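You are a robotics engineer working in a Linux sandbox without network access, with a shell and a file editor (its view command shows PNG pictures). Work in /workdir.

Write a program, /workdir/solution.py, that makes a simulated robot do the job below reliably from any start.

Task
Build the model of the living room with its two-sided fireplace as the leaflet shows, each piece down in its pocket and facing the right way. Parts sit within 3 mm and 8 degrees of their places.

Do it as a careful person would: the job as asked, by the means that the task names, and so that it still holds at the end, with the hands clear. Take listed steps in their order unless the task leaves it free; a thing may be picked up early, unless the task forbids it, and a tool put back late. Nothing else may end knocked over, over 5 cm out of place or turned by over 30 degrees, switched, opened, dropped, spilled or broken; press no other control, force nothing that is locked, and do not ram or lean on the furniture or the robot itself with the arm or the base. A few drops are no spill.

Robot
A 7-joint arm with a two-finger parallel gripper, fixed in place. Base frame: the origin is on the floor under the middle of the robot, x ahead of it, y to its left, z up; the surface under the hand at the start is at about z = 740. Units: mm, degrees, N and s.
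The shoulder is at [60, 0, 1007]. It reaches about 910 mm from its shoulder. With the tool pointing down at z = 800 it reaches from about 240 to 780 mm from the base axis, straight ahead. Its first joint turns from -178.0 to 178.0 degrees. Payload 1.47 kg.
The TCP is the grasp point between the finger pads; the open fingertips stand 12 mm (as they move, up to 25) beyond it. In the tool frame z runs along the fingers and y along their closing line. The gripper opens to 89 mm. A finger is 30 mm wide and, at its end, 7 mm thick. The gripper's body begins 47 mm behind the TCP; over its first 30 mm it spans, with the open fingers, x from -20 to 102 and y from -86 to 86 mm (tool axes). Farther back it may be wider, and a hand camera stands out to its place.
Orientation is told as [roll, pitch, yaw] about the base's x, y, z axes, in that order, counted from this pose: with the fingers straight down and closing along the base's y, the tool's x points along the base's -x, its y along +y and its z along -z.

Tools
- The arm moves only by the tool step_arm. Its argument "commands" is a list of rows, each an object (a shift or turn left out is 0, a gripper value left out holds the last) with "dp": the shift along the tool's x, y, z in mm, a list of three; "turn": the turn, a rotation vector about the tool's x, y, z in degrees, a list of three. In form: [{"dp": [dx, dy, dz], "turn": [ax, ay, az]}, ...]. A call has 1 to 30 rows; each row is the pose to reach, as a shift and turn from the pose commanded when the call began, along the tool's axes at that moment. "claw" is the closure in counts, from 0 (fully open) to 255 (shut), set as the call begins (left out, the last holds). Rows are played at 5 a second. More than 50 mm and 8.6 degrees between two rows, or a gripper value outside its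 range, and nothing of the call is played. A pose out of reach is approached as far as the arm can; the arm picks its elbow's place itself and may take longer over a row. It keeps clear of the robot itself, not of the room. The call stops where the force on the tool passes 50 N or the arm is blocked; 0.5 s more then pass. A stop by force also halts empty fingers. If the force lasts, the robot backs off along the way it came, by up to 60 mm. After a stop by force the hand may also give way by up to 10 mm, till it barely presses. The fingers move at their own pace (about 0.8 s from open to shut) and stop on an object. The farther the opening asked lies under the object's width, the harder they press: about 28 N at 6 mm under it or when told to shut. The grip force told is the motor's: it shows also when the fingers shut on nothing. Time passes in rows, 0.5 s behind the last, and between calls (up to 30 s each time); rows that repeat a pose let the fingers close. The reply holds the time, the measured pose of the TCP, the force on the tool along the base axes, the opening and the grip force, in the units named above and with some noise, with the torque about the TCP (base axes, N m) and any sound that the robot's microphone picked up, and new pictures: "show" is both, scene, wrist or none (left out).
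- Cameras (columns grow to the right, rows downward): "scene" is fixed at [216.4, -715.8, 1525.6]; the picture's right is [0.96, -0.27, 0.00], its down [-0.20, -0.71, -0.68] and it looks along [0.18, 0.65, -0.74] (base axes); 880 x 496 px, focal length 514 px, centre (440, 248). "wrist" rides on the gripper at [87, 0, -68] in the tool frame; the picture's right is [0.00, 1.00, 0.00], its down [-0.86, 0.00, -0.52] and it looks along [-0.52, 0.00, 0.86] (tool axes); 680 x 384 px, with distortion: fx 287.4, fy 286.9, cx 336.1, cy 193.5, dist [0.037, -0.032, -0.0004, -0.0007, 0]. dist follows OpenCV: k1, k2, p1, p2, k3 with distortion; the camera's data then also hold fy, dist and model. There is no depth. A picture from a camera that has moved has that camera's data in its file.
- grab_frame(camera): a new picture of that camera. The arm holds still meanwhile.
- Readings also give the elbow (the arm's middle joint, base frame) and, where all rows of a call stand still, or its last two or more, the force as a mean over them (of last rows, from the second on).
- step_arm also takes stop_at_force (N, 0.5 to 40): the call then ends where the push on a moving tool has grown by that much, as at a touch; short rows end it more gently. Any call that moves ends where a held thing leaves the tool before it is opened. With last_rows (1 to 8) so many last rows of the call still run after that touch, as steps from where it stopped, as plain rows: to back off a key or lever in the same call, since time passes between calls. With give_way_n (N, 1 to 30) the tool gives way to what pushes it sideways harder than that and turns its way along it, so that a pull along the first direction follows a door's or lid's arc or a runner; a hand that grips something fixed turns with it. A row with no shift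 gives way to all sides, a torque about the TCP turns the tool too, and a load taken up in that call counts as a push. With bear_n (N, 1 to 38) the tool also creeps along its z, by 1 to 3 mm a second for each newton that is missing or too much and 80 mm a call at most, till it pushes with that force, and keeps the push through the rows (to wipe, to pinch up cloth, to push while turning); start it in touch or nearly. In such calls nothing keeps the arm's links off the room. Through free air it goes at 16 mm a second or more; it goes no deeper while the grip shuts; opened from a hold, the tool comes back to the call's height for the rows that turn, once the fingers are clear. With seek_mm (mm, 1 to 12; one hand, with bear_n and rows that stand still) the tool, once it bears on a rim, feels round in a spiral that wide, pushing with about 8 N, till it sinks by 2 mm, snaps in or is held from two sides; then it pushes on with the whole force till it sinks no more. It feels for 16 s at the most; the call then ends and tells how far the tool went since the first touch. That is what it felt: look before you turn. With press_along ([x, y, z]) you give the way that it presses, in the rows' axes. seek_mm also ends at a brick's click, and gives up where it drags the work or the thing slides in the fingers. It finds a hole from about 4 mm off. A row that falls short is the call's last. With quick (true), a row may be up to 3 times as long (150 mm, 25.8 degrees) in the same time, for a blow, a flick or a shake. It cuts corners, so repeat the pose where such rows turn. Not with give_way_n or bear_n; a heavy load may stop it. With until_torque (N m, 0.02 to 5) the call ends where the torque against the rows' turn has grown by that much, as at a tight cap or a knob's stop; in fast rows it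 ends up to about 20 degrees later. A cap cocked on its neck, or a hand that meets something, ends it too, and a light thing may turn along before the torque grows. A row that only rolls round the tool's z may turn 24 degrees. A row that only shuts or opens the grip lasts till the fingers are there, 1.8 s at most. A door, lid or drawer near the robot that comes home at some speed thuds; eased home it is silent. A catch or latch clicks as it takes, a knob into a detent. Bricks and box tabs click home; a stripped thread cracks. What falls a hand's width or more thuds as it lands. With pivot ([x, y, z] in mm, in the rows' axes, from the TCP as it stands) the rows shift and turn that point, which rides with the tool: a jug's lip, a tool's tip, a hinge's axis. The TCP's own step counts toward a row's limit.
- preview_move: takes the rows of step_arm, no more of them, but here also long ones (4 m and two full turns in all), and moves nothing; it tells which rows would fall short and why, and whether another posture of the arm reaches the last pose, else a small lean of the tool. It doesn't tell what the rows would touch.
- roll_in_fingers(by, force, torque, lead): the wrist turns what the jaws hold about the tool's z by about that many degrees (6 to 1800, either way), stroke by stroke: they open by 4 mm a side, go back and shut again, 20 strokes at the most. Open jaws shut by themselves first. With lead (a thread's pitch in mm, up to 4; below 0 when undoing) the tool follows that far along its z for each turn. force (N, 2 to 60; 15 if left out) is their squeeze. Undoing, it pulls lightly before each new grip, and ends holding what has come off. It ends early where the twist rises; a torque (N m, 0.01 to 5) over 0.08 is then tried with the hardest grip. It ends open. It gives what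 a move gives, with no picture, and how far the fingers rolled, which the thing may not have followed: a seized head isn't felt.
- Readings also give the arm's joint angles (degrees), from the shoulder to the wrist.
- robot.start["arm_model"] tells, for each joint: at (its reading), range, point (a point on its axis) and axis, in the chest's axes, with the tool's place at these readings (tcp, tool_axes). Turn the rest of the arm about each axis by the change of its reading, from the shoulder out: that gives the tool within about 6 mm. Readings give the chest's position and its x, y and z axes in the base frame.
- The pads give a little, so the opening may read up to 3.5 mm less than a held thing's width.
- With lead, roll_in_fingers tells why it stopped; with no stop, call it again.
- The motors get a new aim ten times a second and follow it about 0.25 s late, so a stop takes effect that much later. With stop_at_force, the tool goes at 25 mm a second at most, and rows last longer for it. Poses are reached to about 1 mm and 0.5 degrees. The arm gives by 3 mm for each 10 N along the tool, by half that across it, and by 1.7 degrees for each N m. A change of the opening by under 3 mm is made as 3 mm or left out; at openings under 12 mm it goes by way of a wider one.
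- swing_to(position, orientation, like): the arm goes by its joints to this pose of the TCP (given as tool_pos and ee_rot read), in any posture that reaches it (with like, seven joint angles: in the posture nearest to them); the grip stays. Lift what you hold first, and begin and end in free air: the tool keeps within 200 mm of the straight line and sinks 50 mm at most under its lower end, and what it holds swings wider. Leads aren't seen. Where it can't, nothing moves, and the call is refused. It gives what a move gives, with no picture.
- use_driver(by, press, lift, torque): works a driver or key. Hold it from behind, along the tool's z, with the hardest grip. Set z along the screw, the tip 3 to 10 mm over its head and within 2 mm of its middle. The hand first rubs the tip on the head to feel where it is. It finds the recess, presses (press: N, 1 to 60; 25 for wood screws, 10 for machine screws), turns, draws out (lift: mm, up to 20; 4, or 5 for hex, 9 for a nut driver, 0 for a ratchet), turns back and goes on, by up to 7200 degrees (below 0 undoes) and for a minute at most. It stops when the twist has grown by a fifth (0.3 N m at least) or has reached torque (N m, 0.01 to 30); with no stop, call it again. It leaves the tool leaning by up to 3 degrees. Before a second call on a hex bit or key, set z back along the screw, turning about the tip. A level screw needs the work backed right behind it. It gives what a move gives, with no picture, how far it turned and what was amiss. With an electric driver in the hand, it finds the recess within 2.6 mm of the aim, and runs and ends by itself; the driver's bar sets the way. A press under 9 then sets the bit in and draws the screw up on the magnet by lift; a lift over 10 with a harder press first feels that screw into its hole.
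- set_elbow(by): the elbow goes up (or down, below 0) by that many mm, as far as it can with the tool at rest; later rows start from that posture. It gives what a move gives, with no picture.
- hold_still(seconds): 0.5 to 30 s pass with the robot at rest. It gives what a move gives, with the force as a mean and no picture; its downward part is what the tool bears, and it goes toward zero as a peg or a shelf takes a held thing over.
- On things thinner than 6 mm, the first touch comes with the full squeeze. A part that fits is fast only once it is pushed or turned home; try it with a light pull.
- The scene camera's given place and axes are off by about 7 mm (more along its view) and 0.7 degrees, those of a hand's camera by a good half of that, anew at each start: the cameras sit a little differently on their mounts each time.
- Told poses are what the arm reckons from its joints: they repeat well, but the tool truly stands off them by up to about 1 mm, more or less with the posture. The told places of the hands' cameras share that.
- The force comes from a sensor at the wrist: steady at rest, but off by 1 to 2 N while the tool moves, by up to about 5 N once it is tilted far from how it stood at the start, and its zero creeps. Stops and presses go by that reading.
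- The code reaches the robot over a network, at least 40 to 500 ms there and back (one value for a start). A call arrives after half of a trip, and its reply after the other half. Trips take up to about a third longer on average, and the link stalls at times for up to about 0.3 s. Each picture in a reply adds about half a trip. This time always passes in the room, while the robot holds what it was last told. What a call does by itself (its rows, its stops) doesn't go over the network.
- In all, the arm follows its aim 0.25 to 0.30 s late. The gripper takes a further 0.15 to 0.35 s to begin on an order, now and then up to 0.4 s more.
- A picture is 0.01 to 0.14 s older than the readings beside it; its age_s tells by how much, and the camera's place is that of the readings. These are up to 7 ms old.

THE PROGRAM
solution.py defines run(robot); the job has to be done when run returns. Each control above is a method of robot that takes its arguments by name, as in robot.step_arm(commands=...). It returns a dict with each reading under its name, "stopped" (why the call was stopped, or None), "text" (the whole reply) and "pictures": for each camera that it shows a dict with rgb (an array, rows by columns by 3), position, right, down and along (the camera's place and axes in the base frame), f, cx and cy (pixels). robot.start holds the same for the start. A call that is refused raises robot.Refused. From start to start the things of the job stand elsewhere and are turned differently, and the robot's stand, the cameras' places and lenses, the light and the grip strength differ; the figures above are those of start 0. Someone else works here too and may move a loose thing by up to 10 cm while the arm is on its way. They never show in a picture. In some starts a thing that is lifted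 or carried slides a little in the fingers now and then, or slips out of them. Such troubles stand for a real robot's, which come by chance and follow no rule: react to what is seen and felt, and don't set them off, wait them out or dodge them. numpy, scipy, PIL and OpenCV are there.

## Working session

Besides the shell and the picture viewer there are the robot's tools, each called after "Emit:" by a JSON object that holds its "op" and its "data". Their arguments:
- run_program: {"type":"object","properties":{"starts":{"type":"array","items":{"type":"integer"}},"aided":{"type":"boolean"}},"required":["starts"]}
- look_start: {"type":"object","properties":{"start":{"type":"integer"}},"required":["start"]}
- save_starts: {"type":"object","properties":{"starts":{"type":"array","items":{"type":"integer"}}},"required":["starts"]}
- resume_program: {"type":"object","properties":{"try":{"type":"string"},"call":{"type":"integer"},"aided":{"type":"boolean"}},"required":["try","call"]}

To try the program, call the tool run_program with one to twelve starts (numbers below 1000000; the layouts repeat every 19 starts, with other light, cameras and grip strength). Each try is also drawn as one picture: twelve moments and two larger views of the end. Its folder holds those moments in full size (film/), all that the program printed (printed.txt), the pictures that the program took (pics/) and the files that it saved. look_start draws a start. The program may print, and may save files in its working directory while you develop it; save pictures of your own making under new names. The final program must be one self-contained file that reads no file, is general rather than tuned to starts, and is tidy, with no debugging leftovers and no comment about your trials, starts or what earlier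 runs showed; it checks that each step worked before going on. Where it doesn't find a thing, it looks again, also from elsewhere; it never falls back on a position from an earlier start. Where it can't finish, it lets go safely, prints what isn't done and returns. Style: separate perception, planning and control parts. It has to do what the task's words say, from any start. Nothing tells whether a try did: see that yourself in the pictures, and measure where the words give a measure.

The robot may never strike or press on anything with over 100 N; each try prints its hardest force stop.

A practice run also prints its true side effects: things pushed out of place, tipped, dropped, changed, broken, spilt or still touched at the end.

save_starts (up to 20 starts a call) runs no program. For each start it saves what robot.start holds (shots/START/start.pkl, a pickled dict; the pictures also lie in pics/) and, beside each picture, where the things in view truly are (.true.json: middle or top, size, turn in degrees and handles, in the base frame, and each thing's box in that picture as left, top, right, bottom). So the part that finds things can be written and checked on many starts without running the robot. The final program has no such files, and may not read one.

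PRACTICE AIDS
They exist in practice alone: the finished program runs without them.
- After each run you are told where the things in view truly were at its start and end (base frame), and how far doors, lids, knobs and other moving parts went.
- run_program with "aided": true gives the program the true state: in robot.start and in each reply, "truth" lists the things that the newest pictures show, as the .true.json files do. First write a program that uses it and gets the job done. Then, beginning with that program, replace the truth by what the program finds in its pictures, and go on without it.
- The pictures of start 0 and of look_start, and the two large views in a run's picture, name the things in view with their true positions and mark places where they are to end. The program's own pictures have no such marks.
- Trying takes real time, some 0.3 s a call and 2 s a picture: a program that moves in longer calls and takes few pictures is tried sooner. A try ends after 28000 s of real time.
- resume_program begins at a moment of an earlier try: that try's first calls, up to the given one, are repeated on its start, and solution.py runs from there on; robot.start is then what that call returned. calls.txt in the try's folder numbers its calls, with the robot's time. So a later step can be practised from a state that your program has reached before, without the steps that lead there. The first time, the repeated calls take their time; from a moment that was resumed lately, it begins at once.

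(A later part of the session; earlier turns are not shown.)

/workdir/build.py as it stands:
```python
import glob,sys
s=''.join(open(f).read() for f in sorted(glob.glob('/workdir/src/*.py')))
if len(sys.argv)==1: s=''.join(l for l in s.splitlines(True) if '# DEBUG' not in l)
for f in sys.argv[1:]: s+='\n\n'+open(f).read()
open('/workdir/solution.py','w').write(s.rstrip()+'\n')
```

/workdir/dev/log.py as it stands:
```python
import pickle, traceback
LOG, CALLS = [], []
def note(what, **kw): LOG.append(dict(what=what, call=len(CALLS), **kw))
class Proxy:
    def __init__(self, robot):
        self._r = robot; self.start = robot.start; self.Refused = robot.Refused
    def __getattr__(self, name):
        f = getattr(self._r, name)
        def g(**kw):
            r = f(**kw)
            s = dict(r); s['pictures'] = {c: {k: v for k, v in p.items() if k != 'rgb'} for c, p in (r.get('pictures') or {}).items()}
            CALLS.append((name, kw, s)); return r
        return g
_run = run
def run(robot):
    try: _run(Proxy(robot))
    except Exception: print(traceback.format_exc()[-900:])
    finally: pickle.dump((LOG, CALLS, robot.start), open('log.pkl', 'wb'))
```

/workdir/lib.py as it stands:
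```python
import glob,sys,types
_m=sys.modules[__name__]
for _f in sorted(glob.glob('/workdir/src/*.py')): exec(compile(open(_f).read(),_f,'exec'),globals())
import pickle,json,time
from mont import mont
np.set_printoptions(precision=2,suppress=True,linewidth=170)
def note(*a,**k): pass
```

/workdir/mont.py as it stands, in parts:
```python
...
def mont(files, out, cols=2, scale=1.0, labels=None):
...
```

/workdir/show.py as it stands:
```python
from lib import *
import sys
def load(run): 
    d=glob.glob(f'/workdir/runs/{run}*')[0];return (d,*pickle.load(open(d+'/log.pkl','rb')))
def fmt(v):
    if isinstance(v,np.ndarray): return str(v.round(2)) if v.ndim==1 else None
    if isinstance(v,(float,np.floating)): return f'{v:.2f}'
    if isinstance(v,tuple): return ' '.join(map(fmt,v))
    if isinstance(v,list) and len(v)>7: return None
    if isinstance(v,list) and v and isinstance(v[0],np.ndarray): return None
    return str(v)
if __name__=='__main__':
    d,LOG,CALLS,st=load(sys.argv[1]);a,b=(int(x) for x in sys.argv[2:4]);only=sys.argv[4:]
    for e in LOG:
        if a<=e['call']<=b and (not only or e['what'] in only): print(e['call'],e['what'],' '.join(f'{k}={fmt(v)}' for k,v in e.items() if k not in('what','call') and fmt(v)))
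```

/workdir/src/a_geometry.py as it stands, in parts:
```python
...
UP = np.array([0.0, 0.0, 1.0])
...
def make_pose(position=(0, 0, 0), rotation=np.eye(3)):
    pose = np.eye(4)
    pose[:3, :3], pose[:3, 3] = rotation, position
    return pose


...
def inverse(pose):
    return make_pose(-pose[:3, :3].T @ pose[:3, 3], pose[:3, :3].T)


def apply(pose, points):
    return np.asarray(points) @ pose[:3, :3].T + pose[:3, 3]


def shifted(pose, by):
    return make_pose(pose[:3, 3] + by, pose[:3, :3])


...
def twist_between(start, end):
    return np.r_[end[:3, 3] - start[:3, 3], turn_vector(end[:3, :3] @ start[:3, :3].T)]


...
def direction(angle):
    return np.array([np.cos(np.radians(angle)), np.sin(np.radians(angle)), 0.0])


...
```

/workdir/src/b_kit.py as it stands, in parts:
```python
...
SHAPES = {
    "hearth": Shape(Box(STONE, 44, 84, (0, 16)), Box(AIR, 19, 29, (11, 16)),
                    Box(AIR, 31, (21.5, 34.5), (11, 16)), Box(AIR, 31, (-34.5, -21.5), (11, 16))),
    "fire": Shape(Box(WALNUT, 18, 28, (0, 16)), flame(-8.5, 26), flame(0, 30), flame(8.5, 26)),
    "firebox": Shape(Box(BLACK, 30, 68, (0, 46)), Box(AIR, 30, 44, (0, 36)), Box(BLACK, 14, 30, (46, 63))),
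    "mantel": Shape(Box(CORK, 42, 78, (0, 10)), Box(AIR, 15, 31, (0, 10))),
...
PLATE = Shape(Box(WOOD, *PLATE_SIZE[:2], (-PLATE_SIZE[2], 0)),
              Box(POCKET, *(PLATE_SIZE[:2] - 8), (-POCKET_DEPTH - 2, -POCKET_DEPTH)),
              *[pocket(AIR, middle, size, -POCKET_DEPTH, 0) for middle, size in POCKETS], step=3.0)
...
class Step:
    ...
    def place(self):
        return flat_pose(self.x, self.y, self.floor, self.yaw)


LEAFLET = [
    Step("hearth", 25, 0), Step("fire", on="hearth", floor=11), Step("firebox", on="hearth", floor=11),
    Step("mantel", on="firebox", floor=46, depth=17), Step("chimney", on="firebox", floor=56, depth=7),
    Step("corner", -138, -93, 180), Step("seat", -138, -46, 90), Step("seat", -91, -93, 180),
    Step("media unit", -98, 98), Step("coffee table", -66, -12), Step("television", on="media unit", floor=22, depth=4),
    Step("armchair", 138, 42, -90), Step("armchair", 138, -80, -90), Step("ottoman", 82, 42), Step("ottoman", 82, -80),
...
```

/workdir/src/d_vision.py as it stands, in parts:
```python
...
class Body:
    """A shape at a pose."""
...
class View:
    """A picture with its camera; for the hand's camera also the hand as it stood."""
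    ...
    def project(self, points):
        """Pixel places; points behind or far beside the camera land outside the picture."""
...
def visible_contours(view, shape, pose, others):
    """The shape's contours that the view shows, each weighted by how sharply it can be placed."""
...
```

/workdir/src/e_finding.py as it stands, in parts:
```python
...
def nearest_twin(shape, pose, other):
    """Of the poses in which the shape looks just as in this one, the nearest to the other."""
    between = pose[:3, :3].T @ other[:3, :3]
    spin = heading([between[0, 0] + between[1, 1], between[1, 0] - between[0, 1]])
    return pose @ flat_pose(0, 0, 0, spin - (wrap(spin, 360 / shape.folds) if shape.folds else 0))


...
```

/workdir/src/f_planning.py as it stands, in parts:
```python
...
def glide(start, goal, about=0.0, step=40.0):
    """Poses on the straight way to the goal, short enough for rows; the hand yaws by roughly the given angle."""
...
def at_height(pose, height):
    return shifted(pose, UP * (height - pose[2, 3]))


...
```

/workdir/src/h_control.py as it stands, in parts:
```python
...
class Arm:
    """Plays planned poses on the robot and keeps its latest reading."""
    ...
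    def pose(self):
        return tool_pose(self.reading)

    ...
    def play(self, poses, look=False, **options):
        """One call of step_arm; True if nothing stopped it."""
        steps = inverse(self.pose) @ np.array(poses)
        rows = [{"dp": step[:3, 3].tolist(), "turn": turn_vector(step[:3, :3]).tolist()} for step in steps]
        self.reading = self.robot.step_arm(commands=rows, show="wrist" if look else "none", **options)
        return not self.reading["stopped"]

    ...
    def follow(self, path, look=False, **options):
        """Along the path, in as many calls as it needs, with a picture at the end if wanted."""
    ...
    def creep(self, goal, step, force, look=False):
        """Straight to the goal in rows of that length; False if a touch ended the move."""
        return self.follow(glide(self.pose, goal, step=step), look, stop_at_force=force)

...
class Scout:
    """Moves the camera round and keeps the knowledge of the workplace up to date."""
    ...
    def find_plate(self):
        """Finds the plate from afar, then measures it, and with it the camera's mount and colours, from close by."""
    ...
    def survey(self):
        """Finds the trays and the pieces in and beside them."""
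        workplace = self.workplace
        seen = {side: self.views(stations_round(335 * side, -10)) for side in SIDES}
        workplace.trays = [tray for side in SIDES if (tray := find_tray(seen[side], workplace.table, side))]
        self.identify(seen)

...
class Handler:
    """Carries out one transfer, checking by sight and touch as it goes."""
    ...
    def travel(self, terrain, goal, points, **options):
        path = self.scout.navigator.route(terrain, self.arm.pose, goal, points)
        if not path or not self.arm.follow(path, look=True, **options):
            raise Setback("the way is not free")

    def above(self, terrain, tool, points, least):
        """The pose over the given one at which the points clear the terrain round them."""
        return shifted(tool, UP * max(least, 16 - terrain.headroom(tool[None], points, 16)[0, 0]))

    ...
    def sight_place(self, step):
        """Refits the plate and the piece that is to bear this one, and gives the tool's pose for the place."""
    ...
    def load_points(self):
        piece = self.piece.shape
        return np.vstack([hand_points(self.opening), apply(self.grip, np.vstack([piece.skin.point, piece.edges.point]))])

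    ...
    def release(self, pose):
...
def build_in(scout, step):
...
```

```bash
cd /workdir; cat >> show.py <<'E'
def rview(d,LOG,CALLS,call):
    cal=[e for e in LOG if e['what']=='cal'][0];r=dict(CALLS[call-1][2]);p=dict(r['pictures']['wrist'])
    p['rgb']=cv2.imread(f'{d}/pics/{call:03d}_wrist.png')[...,::-1];r['pictures']={'wrist':p}
    return View(r,mount=cal['mount'],gain=cal['gain'])
def draw(v,bodies,s=1.4):
    im=cv2.resize(np.clip(v.image,0,255)[...,::-1].astype(np.uint8),None,fx=s,fy=s,interpolation=cv2.INTER_CUBIC)
    for b in bodies:
        cs=visible_contours(v,b.shape,b.pose,[o for o in bodies if o is not b])
        for q in (v.project(apply(b.pose,cs.point))+.5)*s: cv2.circle(im,(int(q[0]),int(q[1])),0,(0,255,0),1)
    return im
def ev(LOG,what,call): return [e for e in LOG if e['what']==what and e['call']<=call][-1]
E
python3 - <<'E'
s=open('/workdir/show.py').read()
a=s.index("if __name__");b=s.index("def rview")
open('/workdir/show.py','w').write(s[:a]+s[b:]+s[a:b])
E
cat > t.py <<'E'
from show import *
d,LOG,CALLS,st=load('010_start0')
ims=[]
for c,cp in ((298,281),(302,281),(281,281),(176,176)):
    v=rview(d,LOG,CALLS,c);g=ev(LOG,'grip',c)
    ims.append(draw(v,[Body(PLATE,ev(LOG,'place',cp)['plate']),Body(SHAPES[g['kind']],v.tool@g['grip'])]))
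    print(c,CALLS[c-1][2]['pictures']['wrist'].get('age_s'),len(CALLS[c-1][1]['commands']),CALLS[c-1][2]['joint angles'])
mont(ims,'v/a.png',2)
E
python3 t.py; python3 show.py 010_start0 268 298 sight grip place
```

```text
269 sight kind=television moved=[-0.18  0.15  0.02 -0.01  0.01  0.11] credit=0.84
273 sight kind=television moved=[-0.04  0.02  0.16 -0.01  0.02 -0.02] credit=0.73
276 grip kind=television moved=[-0.24  0.58 -0.03  0.12  0.04  0.17] support=0.65 44.01 width=6.90
277 grip kind=television moved=[-0.15 -0.21 -0.03 -0.04  0.07 -0.08] support=0.67 44.08 width=6.90
277 place moved=[-0.45  0.48 -0.06  0.01 -0.02  0.08] support=0.92 77.09
281 grip kind=television moved=[-0.09 -0.08 -0.02 -0.01  0.06  0.05] support=0.60 44.12 width=6.90
281 place moved=[ 0.2   0.22  0.29 -0.04 -0.04  0.44] support=0.71 65.03
289 sight kind=armchair moved=[ 0.15  0.11  0.1   0.   -0.03  0.13] credit=0.73
293 sight kind=armchair moved=[ 0.16 -0.17  0.16  0.02 -0.05  0.26] credit=0.66
296 grip kind=armchair moved=[-0.15 -0.14  0.07 -0.02 -0.16  0.12] support=0.63 41.78 width=36.00
298 grip kind=armchair moved=[ 0.08  0.31  0.05 -0.04  0.04  0.05] support=0.70 41.78 width=36.00
298 place moved=[ 0.27  1.43 -2.31  0.06  0.05 -0.23] support=0.24 291.86[ WARN:0@0.242] global loadsave.cpp:275 findDecoder imread_('/workdir/runs/010_start0/pics/298_wrist.png'): can't open/read file: check file path/integrity
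Traceback (most recent call last):
  File "/workdir/t.py", line 5, in <module>
    v=rview(d,LOG,CALLS,c);g=ev(LOG,'grip',c)
  File "/workdir/show.py", line 14, in rview
    p['rgb']=cv2.imread(f'{d}/pics/{call:03d}_wrist.png')[...,::-1];r['pictures']={'wrist':p}
             ~~~~~~~~~~~~~~~~~~~~~~~~~~~~~~~~~~~~~~~~~~~~^^^^^^^^^^
TypeError: 'NoneType' object is not subscriptable
```

View /workdir/v/a.png

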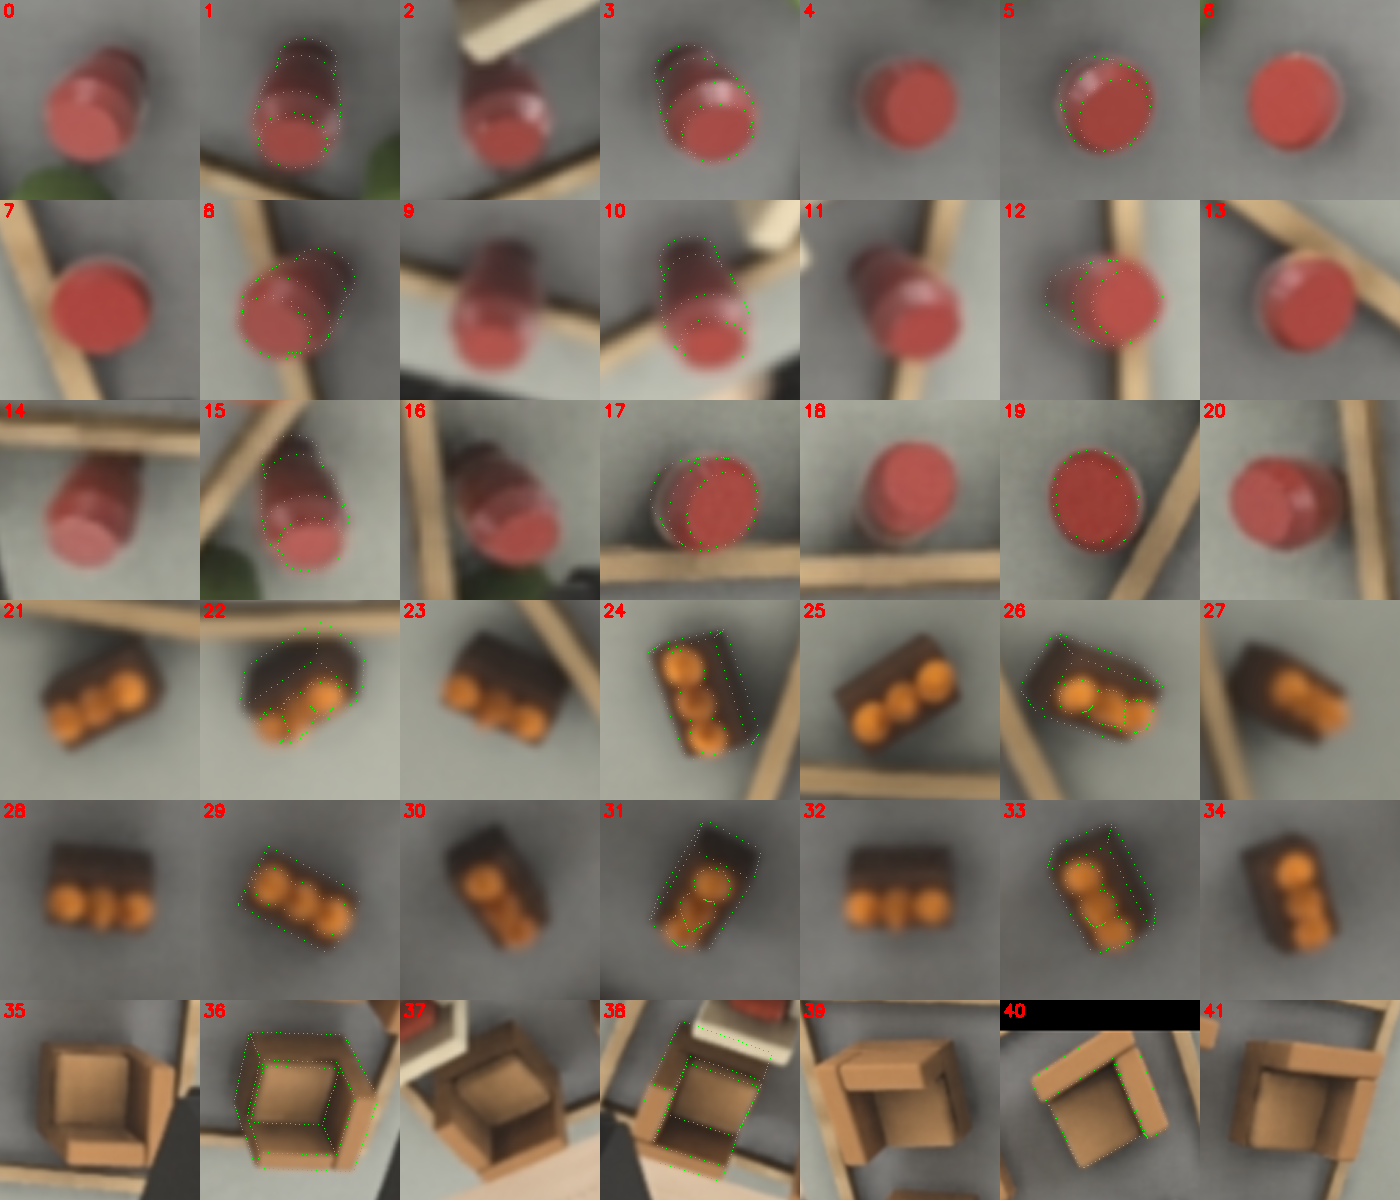

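```bash
cd /workdir; ls runs/010_start0/pics | grep png | tr '\n' ' '; python3 - <<'E'
from show import *
d,LOG,CALLS,st=load('010_start0')
print([k+1 for k,c in enumerate(CALLS) if c[2]['pictures']])
E
```

```text
000_scene.png 000_wrist.png 003_wrist.png 005_wrist.png 006_wrist.png 008_wrist.png 009_wrist.png 011_wrist.png 013_wrist.png 014_wrist.png 016_wrist.png 017_wrist.png 019_wrist.png 021_wrist.png 022_wrist.png 024_wrist.png 025_wrist.png 027_wrist.png 028_wrist.png 030_wrist.png 032_wrist.png 033_wrist.png 035_wrist.png 036_wrist.png 038_wrist.png 039_wrist.png 043_wrist.png 048_wrist.png 052_wrist.png 053_wrist.png 058_wrist.png 064_wrist.png 067_wrist.png 068_wrist.png 073_wrist.png 077_wrist.png 078_wrist.png 083_wrist.png 088_wrist.png 094_wrist.png 100_wrist.png 102_wrist.png 103_wrist.png 108_wrist.png 111_wrist.png 113_wrist.png 117_wrist.png 123_wrist.png 128_wrist.png 131_wrist.png 132_wrist.png 136_wrist.png 140_wrist.png 141_wrist.png 146_wrist.png 151_wrist.png 153_wrist.png 156_wrist.png 160_wrist.png 164_wrist.png 165_wrist.png 169_wrist.png 175_wrist.png 177_wrist.png 178_wrist.png 183_wrist.png 186_wrist.png 187_wrist.png 191_wrist.png 197_wrist.png 199_wrist.png 200_wrist.png 205_wrist.png 208_wrist.png 209_wrist.png 213_wrist.png 219_wrist.png 224_wrist.png 229_wrist.png 235_wrist.png 237_wrist.png 238_wrist.png 242_wrist.png 246_wrist.png 247_wrist.png 251_wrist.png 256_wrist.png 259_wrist.png 260_wrist.png 264_wrist.png 267_wrist.png 268_wrist.png 273_wrist.png 278_wrist.png 280_wrist.png 281_wrist.png 286_wrist.png 289_wrist.png 290_wrist.png 294_wrist.png 299_wrist.png 305_wrist.png 310_wrist.png 312_wrist.png 313_wrist.png 317_wrist.png 321_wrist.png 322_wrist.png 326_wrist.png 331_wrist.png 333_wrist.png 334_wrist.png 339_wrist.png 342_wrist.png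 344_wrist.png 348_wrist.png 354_wrist.png 356_wrist.png 358_wrist.png 362_wrist.png 365_wrist.png 367_wrist.png 372_wrist.png [3, 4, 5, 6, 7, 8, 9, 10, 11, 12, 13, 14, 15, 16, 17, 18, 19, 20, 21, 22, 23, 24, 25, 26, 28, 32, 35, 36, 40, 45, 47, 48, 52, 55, 56, 60, 65, 70, 75, 77, 78, 82, 85, 86, 90, 95, 100, 102, 103, 107, 110, 111, 115, 120, 122, 124, 128, 131, 132, 136, 141, 143, 144, 148, 151, 152, 156, 161, 163, 164, 168, 171, 172, 176, 181, 186, 191, 196, 198, 199, 203, 206, 207, 211, 216, 218, 219, 223, 226, 227, 231, 236, 238, 239, 243, 246, 247, 251, 256, 261, 266, 268, 269, 273, 276, 277, 281, 286, 288, 289, 293, 296, 298, 302, 307, 309, 311, 315, 318, 320, 324]
```

```bash
cd /workdir; python3 - <<'E'
s=open('/workdir/show.py').read()
s=s.replace("""cv2.imread(f'{d}/pics/{call:03d}_wrist.png')""","""cv2.imread(sorted(glob.glob(d+'/pics/*_wrist.png'),key=lambda f:int(f.split('/')[-1].split('_')[0]))[sum('wrist' in c[2]['pictures'] for c in CALLS[:call])])""")
open('/workdir/show.py','w').write(s)
E
python3 t.py
```

```text
298 0.093 21 [-5.4, 10.0, -8.2, 131.6, 1.6, 38.0, 71.8]
302 0.09 7 [-5.3, 12.3, -8.1, 131.3, 2.2, 36.4, 72.2]
281 0.086 8 [22.1, 17.1, -6.9, 119.7, 2.8, 43.4, -79.9]
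176 0.087 16 [24.4, 1.3, 1.6, 148.0, 0.0, 30.3, 23.8]
```

View /workdir/v/a.png

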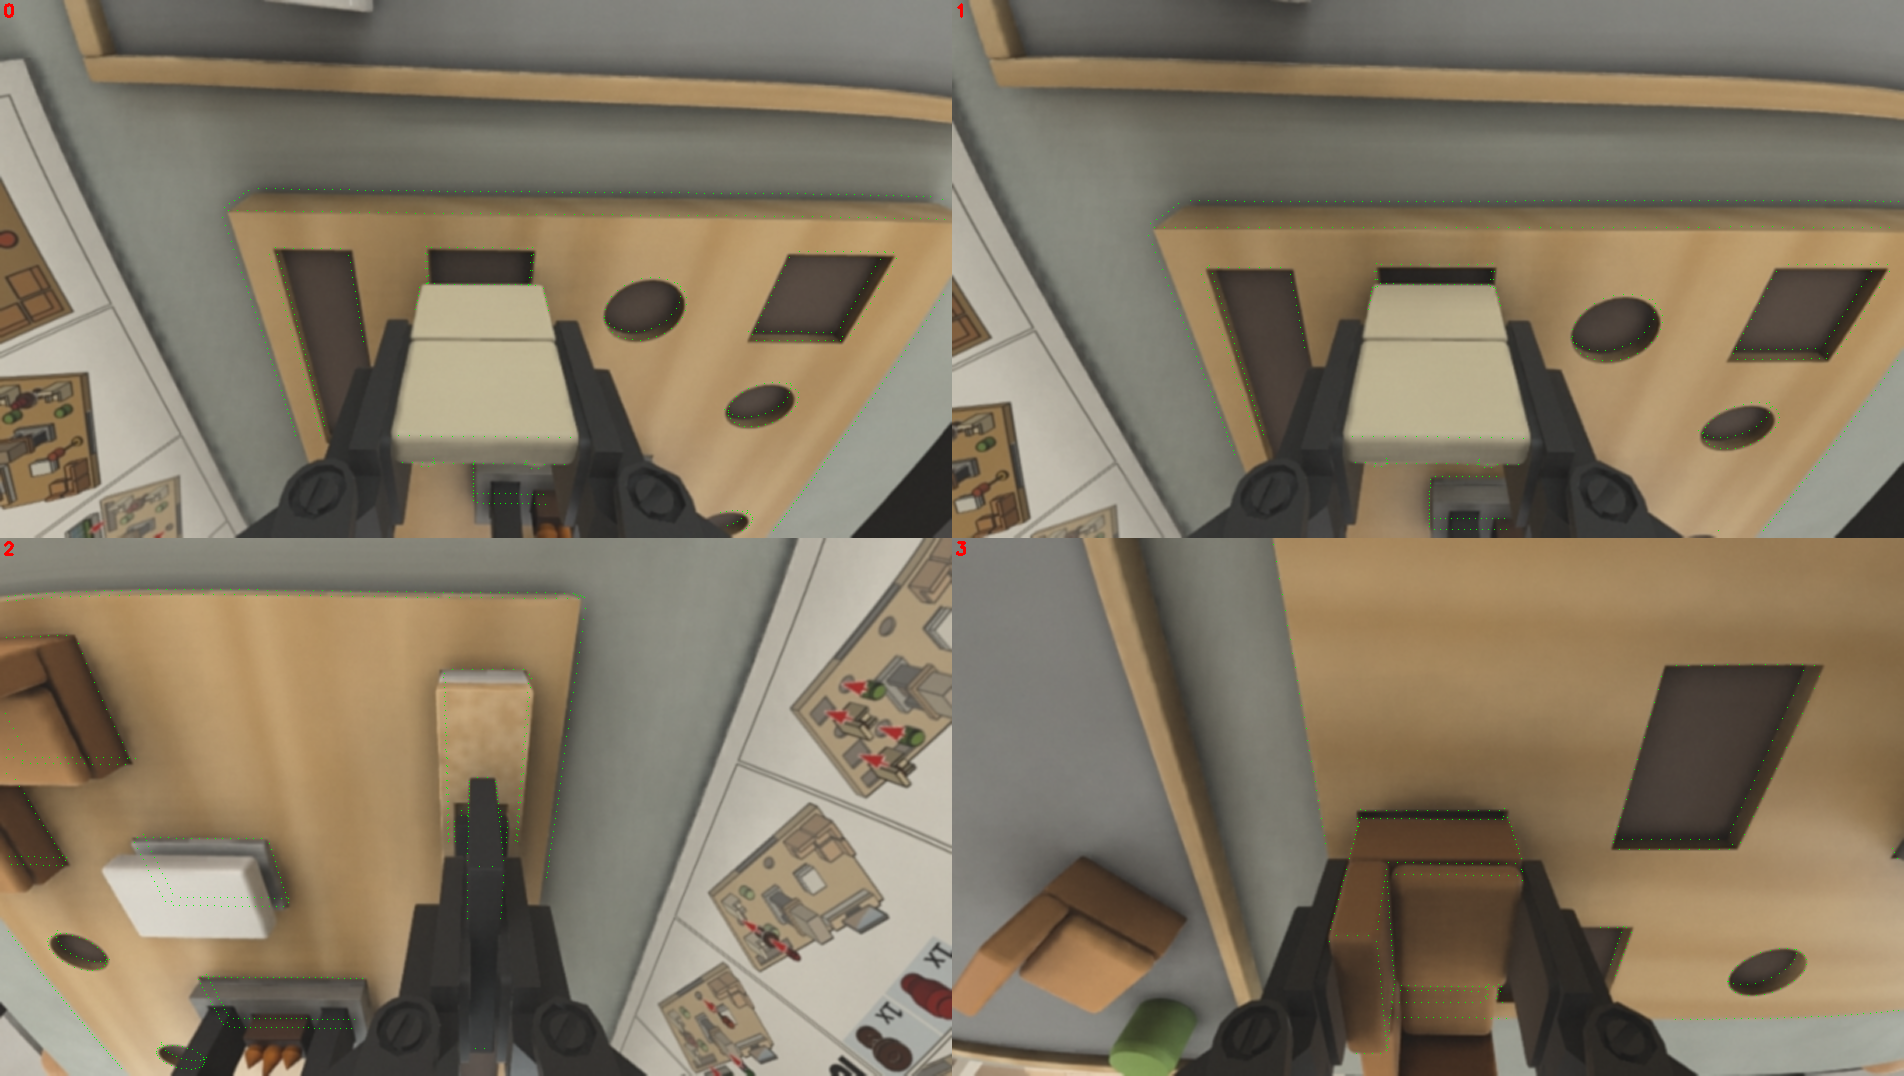

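```bash
cd /workdir; python3 - <<'E'
from show import *
d,LOG,CALLS,st=load('010_start0')
print(['%.0e'%abs(np.linalg.det(e['plate'][:3,:3])-1) for e in LOG if e['what']=='place'])
s=open('src/a_geometry.py').read()
s=s.replace("return make_pose(-pose[:3, :3].T @ pose[:3, 3], pose[:3, :3].T)","return np.linalg.inv(pose)")
open('src/a_geometry.py','w').write(s)
E
cat > dev/capture.py <<'E'
def insert(self, step):
    arm=self.arm
    points = self.load_points()
    hover = self.above(self.terrain, self.transfer.target @ inverse(self.grip), points, step.depth + 20)
    self.travel(self.terrain, hover, points)
    tool = self.sight_place(step)
    arm.follow([at_height(tool, hover[2, 3])])
    arm.creep(shifted(tool, (step.depth + 3) * UP), 4, 3, look=True)
    k=LEAFLET.index(step)
    for off in (1.0,2.2,0):
        tool = self.sight_place(step)
        o=tool[:3,:3]@(off*direction(90*k+(off>2)*135))
        arm.follow([shifted(tool, o+(step.depth + 2.5) * UP)]*2)
        arm.creep(shifted(tool, o-2.5 * UP), 0.8, 2.5)
        a=twist_between(tool,arm.pose);b=c=f=f2=txt=None
        if a[2]>1.5:
            arm.play([arm.pose]*5,bear_n=7);b=twist_between(tool,arm.pose);f=np.array(arm.reading['force'])
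            if b[2]>1:
                t=arm.reading['time_s'];arm.play([arm.pose]*3,bear_n=8,seek_mm=3);c=twist_between(tool,arm.pose);f2=np.array(arm.reading['force']);txt=str(round(arm.reading['time_s']-t,1))+str(arm.reading['stopped'])+'|'+arm.reading['text'].split('chest axes')[1][55:]
        note('try',kind=step.kind,off=off,a=a,b=b,f=f,c=c,f2=f2,txt=txt)
        if off: arm.creep(shifted(arm.pose,(step.depth+3-(arm.pose[2,3]-tool[2,3]))*UP),2,10,look=True)
    self.release(nearest_twin(self.piece.shape, self.workplace.place(step), self.piece.pose))
Handler.insert=insert
Arm.align=lambda self,goal:self.follow(glide(self.pose,goal,step=5))
E
python3 build.py dev/capture.py dev/log.py
```

```text
['1e-15', '3e-15', '9e-15', '3e-14', '8e-14', '2e-13', '7e-13', '2e-12', '6e-12', '2e-11', '6e-11', '2e-10', '5e-10', '2e-09', '5e-09', '1e-08', '4e-08', '1e-07', '4e-07', '1e-06', '3e-06', '1e-05', '3e-05', '9e-05', '3e-04', '8e-04', '3e-03', '8e-03', '2e-02', '7e-02', '2e-01', '8e-01', '5e+00', '2e+02']
```

Emit:
{"op": "run_program", "data": {"starts": [0]}}

```text
start 0: the program ran to its end; ended at 295 s after 75 calls; force stops 0; side effects: none; picture: runs/012_start0/film.png
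truly, at the start (base frame, mm): model hearth middle [452.0, 311.0, 753.0], turned 2.0 degrees; model log fire middle [369.0, 361.0, 760.0], turned -86.0 degrees; model firebox middle [500.0, -229.0, 776.0], turned -2.0 degrees; model mantel middle [420.0, -233.0, 750.0], turned 2.0 degrees; model chimney middle [578.0, -357.0, 768.0], turned 4.0 degrees; model sofa corner middle [291.0, 436.0, 766.0], turned -87.0 degrees; model sofa seat middle [289.0, 361.0, 766.0], turned -93.0 degrees; model sofa seat middle [358.0, 289.0, 766.0], turned 134.0 degrees; model coffee table middle [423.0, 443.0, 757.0], turned -174.0 degrees; model media unit middle [511.0, 392.0, 758.0], turned -97.0 degrees; model television middle [475.0, -365.0, 767.0], turned 125.0 degrees; model ottoman middle [292.0, 286.0, 758.0], turned -90.0 degrees; model ottoman middle [325.0, -336.0, 758.0], turned -115.0 degrees; model armchair middle [369.0, 436.0, 771.0], turned -85.0 degrees; model armchair middle [409.0, -321.0, 771.0], turned -83.0 degrees; model pedestal table middle [405.0, -429.0, 760.0], turned -32.0 degrees
truly, at the end (base frame, mm): model hearth middle [452.0, 3.0, 763.0], turned -87.0 degrees; model firebox middle [500.0, -229.0, 776.0], turned -2.0 degrees; model mantel middle [420.0, -233.0, 750.0], turned 2.0 degrees; model chimney middle [578.0, -357.0, 768.0], turned 4.0 degrees; model sofa corner middle [291.0, 436.0, 766.0], turned -87.0 degrees; model sofa seat middle [289.0, 361.0, 766.0], turned -93.0 degrees; model media unit middle [511.0, 392.0, 758.0], turned -97.0 degrees; model television middle [475.0, -365.0, 767.0], turned 125.0 degrees; model ottoman middle [292.0, 286.0, 758.0], turned -90.0 degrees; model ottoman middle [325.0, -336.0, 758.0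], turned -115.0 degrees; model armchair middle [409.0, -321.0, 771.0], turned -83.0 degrees; model pedestal table middle [405.0, -429.0, 760.0], turned -32.0 degrees; model vase middle [344.0, -295.0, 759.0], turned -89.0 degrees; model potted plant middle [554.0, 283.0, 772.0], turned 145.0 degrees; model floor lamp middle [409.0, -370.0, 782.0], turned -92.0 degrees; model window seat middle [549.0, -243.0, 783.0], turned 88.0 degrees
Traceback (most recent call last):
  File "solution.py", line 1749, in run
    try: _run(Proxy(robot))
         ~~~~^^^^^^^^^^^^^^
  File "solution.py", line 1705, in run
    build_in(scout, step)
    ~~~~~~~~^^^^^^^^^^^^^
  File "solution.py", line 1690, in build_in
    handler.take()
    ~~~~~~~~~~~~^^
  File "solution.py", line 1588, in take
    tool = self.sight_piece(views + [self.scout.view()])
  File "solution.py", line 1575, in sight_piece
    raise Setback("the piece is not where it was")
<run_path>.Setback: the piece is not where it was
```

```bash
cd /workdir; python3 show.py 012_start0 26 100 | cut -c1-520; cat > t.py <<'E'
from show import *
d,LOG,CALLS,st=load('012_start0')
ims=[]
for e in [e for e in LOG if e['what']=='sight'][-2:]:
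    v=rview(d,LOG,CALLS,e['call']);ims.append(draw(v,[Body(SHAPES[e['kind']],e['pose'])]))
for e in [e for e in LOG if e['what']=='grip' and e['kind']=='fire'][-4::3]:
    v=rview(d,LOG,CALLS,e['call']);ims.append(draw(v,[Body(SHAPES[e['kind']],v.tool@e['grip'])]))
mont(ims,'v/a.png',2)
E
python3 t.py
```

```text
26 found 
26 plan kind=hearth cost=3.97 total=3.97 width=44.00
28 sight kind=hearth moved=[ 0.02 -0.06  0.09 -0.03 -0.   -0.04] credit=0.90
30 sight kind=hearth moved=[ 0.06 -0.1   0.24 -0.05 -0.   -0.03] credit=0.76
32 closed width=44.00 want=44.00
33 grip kind=hearth moved=[-0.31  0.2   0.09  0.27 -0.17 -0.37] support=0.86 132.48 width=44.00
34 grip kind=hearth moved=[-0.08  0.16  0.01  0.    0.3   0.13] support=0.85 130.91 width=44.00
34 place moved=[-0.   -0.21  0.14 -0.07 -0.06 -0.01] support=0.93 395.25
36 grip kind=hearth moved=[-0.08 -0.13 -0.13 -0.06 -0.18 -0.04] support=0.85 130.87 width=44.00
36 place moved=[ 0.17 -0.04  0.37 -0.02  0.03 -0.01] support=0.93 323.19
40 try kind=hearth off=1.00 a=[ 0.36 -0.54  3.63  0.06 -0.03 -0.15] b=[-0.14 -0.44  1.73  0.17 -0.23 -0.15] f=[-4.6 -2.7  5.8] c=[-1.94 -0.64 -2.07 -0.47  0.54 -0.44] f2=[-4.  -2.   2.4] txt=11.5stopped in row 3: it sank and bears again, or is held from two sides; the commanded pose is now the measured one|, 0.0, 1.0]]
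stopped in row 3: it sank and bears again, or is held from two sides; the commanded pose is now the measured one
41 grip kind=hearth moved=[-1.24  0.14 -0.54  0.11 -0.37 -0.02] support=0.73 131.51 width=44.00
41 place moved=[-2.47 -1.11 -0.17 -0.01 -0.01 -0.32] support=0.92 314.23
45 try kind=hearth off=2.20 a=[-1.68 -1.79  3.84 -0.03  0.14 -0.01] b=[-1.38 -1.69  3.34 -0.23  0.23 -0.11] f=[ 0.2 -0.9  3.8] c=[-2.08  0.11 -2.16  0.31 -0.75 -0.01] f2=[-0.1 -0.5  0.6] txt=5.8stopped in row 3: it sank and bears again, or is held from two sides; the commanded pose is now the measured one|topped in row 3: it sank and bears again, or is held from two sides; the commanded pose is now the measured one
46 grip kind=hearth moved=[ 0.01  0.4  -0.46 -0.04 -1.36  0.23] support=0.77 131.85 width=44.00
46 place moved=[ 0.13 -0.34 -0.09  0.01  0.01 -0.02] support=0.92 302.02
50 try kind=hearth off=0 a=[ 0.67 -0.27  3.19  0.13  0.1  -0.22] b=[ 0.87 -0.27  2.09  0.06 -0.51  0.08] f=[-1.6 -1.   5.8] c=[-0.23 -2.07 -2.11 -0.88  0.26 -1.05] f2=[ 2.8 -4.1  8.2] txt=17.2None|.0001, 1.0]]
52 released kind=hearth moved=[ 0.42 -1.86 -0.55  0.06 -0.02 -0.69] credit=0.88
52 plan kind=fire cost=4.16 total=4.16 width=18.00
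53 sight kind=fire moved=[-0.79 -0.12 -0.03  0.   -0.    0.19] credit=0.59
55 sight kind=fire moved=[ 0.07 -0.07 -0.13  0.   -0.   -0.08] credit=0.40
57 closed width=18.10 want=18.00
58 grip kind=fire moved=[ 0.31  0.14  0.06 -0.01 -0.05 -0.02] support=0.42 52.29 width=18.10
59 grip kind=fire moved=[ 0.26  0.13  0.06 -0.01 -0.03  0.06] support=0.47 52.24 width=18.10
59 place moved=[ 0.65 -2.06 -0.08  0.   -0.02 -0.51] support=0.88 88.60
61 grip kind=fire moved=[-0.08 -0.23 -0.01 -0.01 -0.04  0.02] support=0.47 52.16 width=18.10
61 place moved=[-0.15  0.   -0.16  0.01 -0.02 -0.07] support=0.85 87.66
63 try kind=fire off=1.00 a=[-0.51 -0.77  0.71  0.12 -0.12 -0.08] b=None f=None c=None f2=None txt=None
64 grip kind=fire moved=[ 0.04  0.06  0.01  0.01 -0.01 -0.01] support=0.46 52.14 width=18.10
64 place moved=[ 0.17 -0.31  0.01 -0.01 -0.01  0.4 ] support=0.79 90.82
67 try kind=fire off=2.20 a=[-1.42  1.09  3.99 -0.37 -0.02  0.03] b=[-0.62  0.89  0.59 -0.1   0.6   0.03] f=[-2.2 -0.7  7.4] c=None f2=None txt=None
68 grip kind=fire moved=[-0.08  0.15 -0.01 -0.01 -0.08  0.04] support=0.45 52.17 width=18.10
68 place moved=[-0.18  0.46  0.04 -0.    0.01  0.43] support=0.80 98.00
70 try kind=fire off=0 a=[-0.28 -0.51  0.56  0.13 -0.12  0.06] b=None f=None c=None f2=None txt=None
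72 released kind=fire moved=[-0.5   0.21  0.39  1.5  -0.45  1.36] credit=0.54
72 plan kind=firebox cost=2.20 total=2.20 width=68.00
73 sight kind=firebox moved=[-0.49  0.02 -0.45  0.01  0.02  0.01] credit=0.53
75 sight kind=firebox moved=[-0.04 -0.03  0.02  0.03  0.03  0.23] credit=0.22
```

View /workdir/v/a.png

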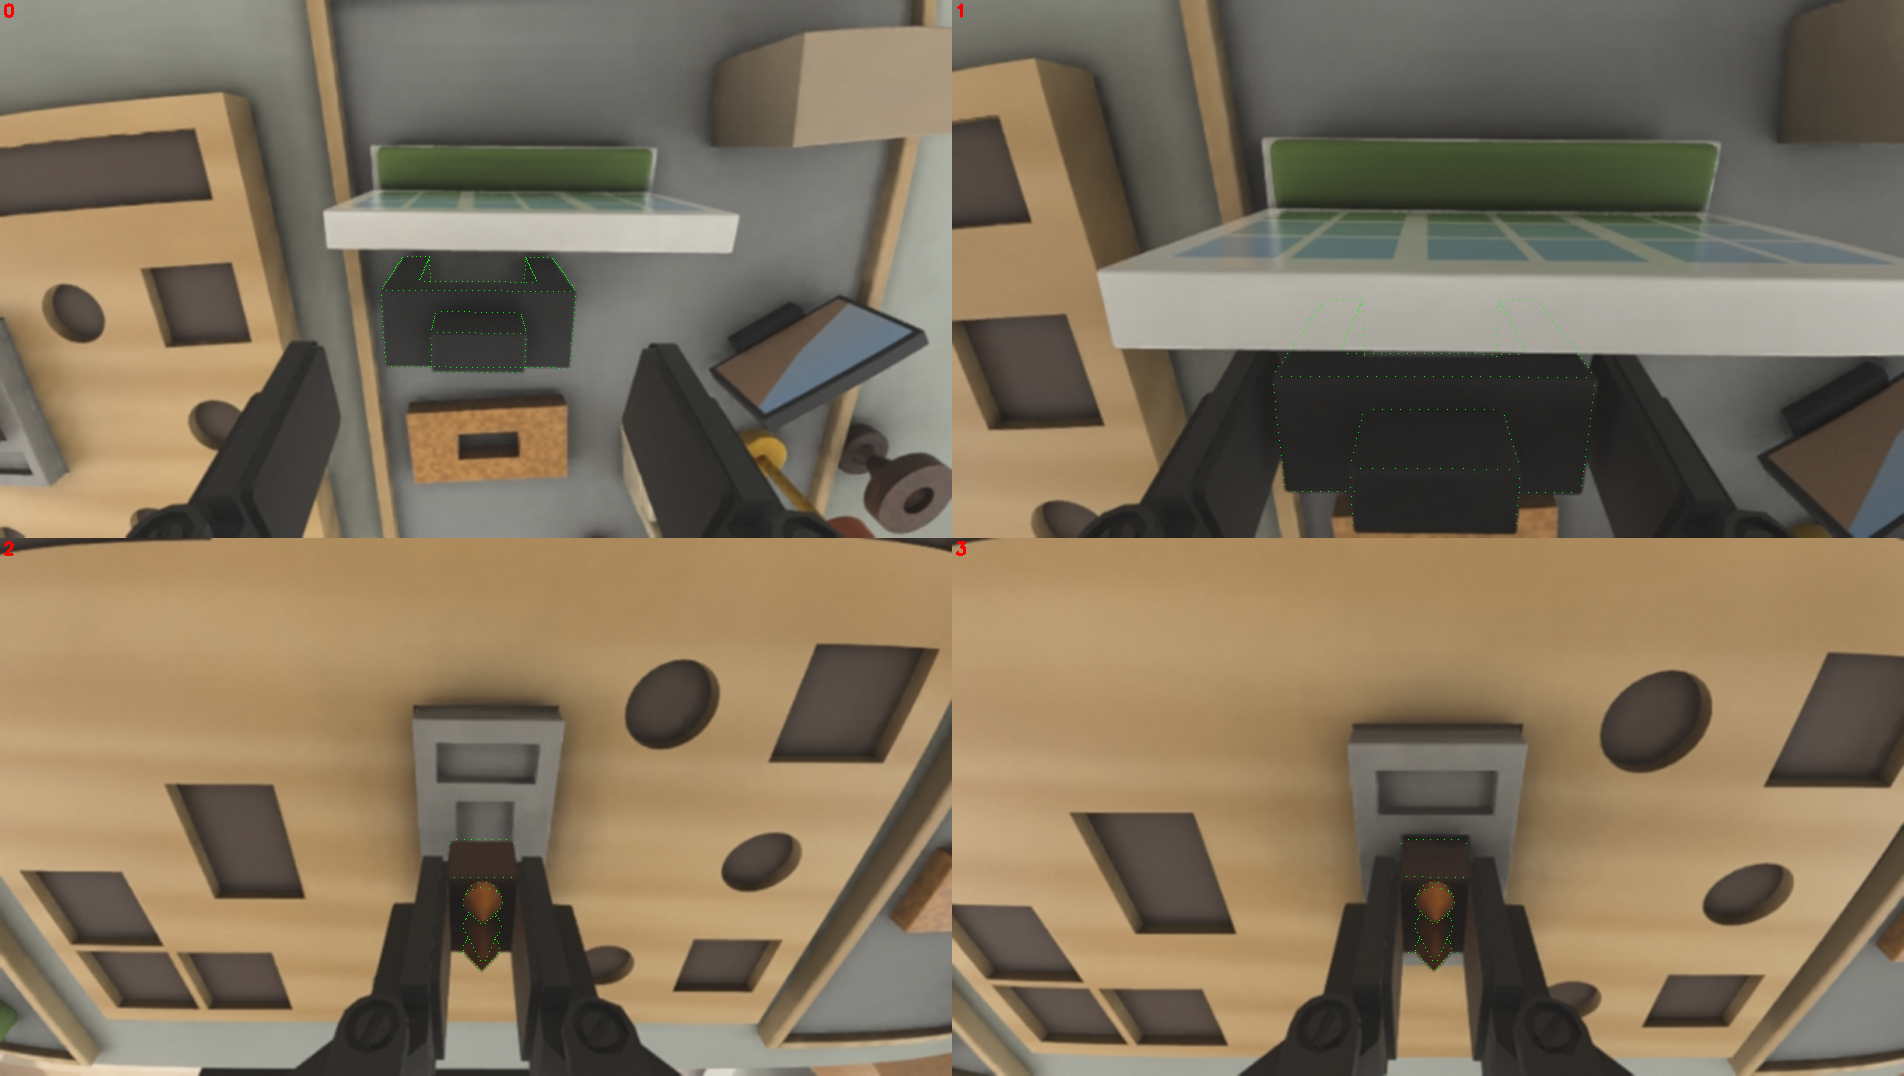

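```bash
cd /workdir; cat > dev/contact.py <<'E'
def insert(self, step):
    arm=self.arm;robot=arm.robot
    points = self.load_points()
    hover = self.above(self.terrain, self.transfer.target @ inverse(self.grip), points, step.depth + 20)
    self.travel(self.terrain, hover, points)
    tool = self.sight_place(step)
    arm.follow([at_height(tool, hover[2, 3])])
    arm.creep(shifted(tool, (step.depth + 3) * UP), 4, 3, look=True)
    def dz(d):
        row={"dp":(arm.pose[:3,:3].T@(UP*d)).tolist()};arm.reading=robot.step_arm(commands=[row]*3)
    for ox,oy in ((0,7),(0,0),(0,1),(0,2),(0,-1),(1,0),(-1,0),(2,0)):
        tool = self.sight_place(step)
        o=tool[:3,:3]@[ox,oy,0]
        arm.follow([shifted(tool, o+(step.depth + 1.5) * UP)]*3);f0=np.array(arm.reading['mean force']);t0=np.array(arm.reading['ft_torque']);out=[]
        for k in range(12):
            dz(-1);f=np.array(arm.reading['mean force'])-f0;e=twist_between(tool,arm.pose);R=tool[:3,:3].T
            out.append(np.r_[(R@e[:3])[:2],e[2],(R@f)[:2],f[2]])
            if np.linalg.norm(f)>6: break
        note('scan',kind=step.kind,o=(ox,oy),rows=np.array(out))
        arm.creep(shifted(arm.pose,(step.depth+3-(arm.pose[2,3]-tool[2,3]))*UP),2,10,look=True)
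    for ox,oy in ((0,1.3),(1.3,0),(-1.3,-1.3)):
        tool = self.sight_place(step)
        o=tool[:3,:3]@[ox,oy,0]
        arm.follow([shifted(tool, o+(step.depth + 1.5) * UP)]*2)
        arm.creep(shifted(tool, o-2.5 * UP), 0.8, 2);a=twist_between(tool,arm.pose);t=arm.reading['time_s']
        arm.play([arm.pose]*12,bear_n=4,give_way_n=1)
        note('give',kind=step.kind,a=a,b=twist_between(tool,arm.pose),f=np.array(arm.reading['force']),t=arm.reading['time_s']-t,s=arm.reading['stopped'])
        if oy>=0: arm.creep(shifted(arm.pose,(step.depth+3-(arm.pose[2,3]-tool[2,3]))*UP),2,10,look=True)
    self.release(nearest_twin(self.piece.shape, self.workplace.place(step), self.piece.pose))
Handler.insert=insert
Arm.align=lambda self,goal:self.follow(glide(self.pose,goal,step=5))
def run(robot):
    scout = Scout(Arm(robot))
    scout.find_plate()
    scout.survey()
    for k in (0,13,9):
        build_in(scout, LEAFLET[k])
E
python3 build.py dev/contact.py dev/log.py
```

```text
(no output)
```

Emit:
{"op": "run_program", "data": {"starts": [0]}}

```text
start 0: the program ran to its end; ended at 700 s after 309 calls; force stops 0; side effects: none; picture: runs/013_start0/film.png
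truly, at the start (base frame, mm): model hearth middle [452.0, 311.0, 753.0], turned 2.0 degrees; model log fire middle [369.0, 361.0, 760.0], turned -86.0 degrees; model firebox middle [500.0, -229.0, 776.0], turned -2.0 degrees; model mantel middle [420.0, -233.0, 750.0], turned 2.0 degrees; model chimney middle [578.0, -357.0, 768.0], turned 4.0 degrees; model sofa corner middle [291.0, 436.0, 766.0], turned -87.0 degrees; model sofa seat middle [289.0, 361.0, 766.0], turned -93.0 degrees; model sofa seat middle [358.0, 289.0, 766.0], turned 134.0 degrees; model coffee table middle [423.0, 443.0, 757.0], turned -174.0 degrees; model media unit middle [511.0, 392.0, 758.0], turned -97.0 degrees; model television middle [475.0, -365.0, 767.0], turned 125.0 degrees; model ottoman middle [292.0, 286.0, 758.0], turned -90.0 degrees; model ottoman middle [325.0, -336.0, 758.0], turned -115.0 degrees; model armchair middle [369.0, 436.0, 771.0], turned -85.0 degrees; model armchair middle [409.0, -321.0, 771.0], turned -83.0 degrees; model pedestal table middle [405.0, -429.0, 760.0], turned -32.0 degrees
truly, at the end (base frame, mm): model hearth middle [453.0, 6.0, 763.0], turned -87.0 degrees; model log fire middle [369.0, 361.0, 760.0], turned -86.0 degrees; model firebox middle [500.0, -229.0, 776.0], turned -2.0 degrees; model mantel middle [420.0, -233.0, 750.0], turned 2.0 degrees; model chimney middle [578.0, -357.0, 768.0], turned 4.0 degrees; model sofa corner middle [291.0, 436.0, 766.0], turned -87.0 degrees; model sofa seat middle [289.0, 361.0, 766.0], turned -93.0 degrees; model sofa seat middle [358.0, 289.0, 766.0], turned 134.0 degrees; model coffee table middle [436.0, 96.0, 767.0], turned -87.0 degrees; model television middle [475.0, -365.0, 767.0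], turned 125.0 degrees; model ottoman middle [498.0, -48.0, 768.0], turned 180.0 degrees; model ottoman middle [325.0, -336.0, 758.0], turned -115.0 degrees; model armchair middle [369.0, 436.0, 771.0], turned -85.0 degrees; model armchair middle [409.0, -321.0, 771.0], turned -83.0 degrees; model pedestal table middle [405.0, -429.0, 760.0], turned -32.0 degrees; model vase middle [344.0, -295.0, 759.0], turned -89.0 degrees
```

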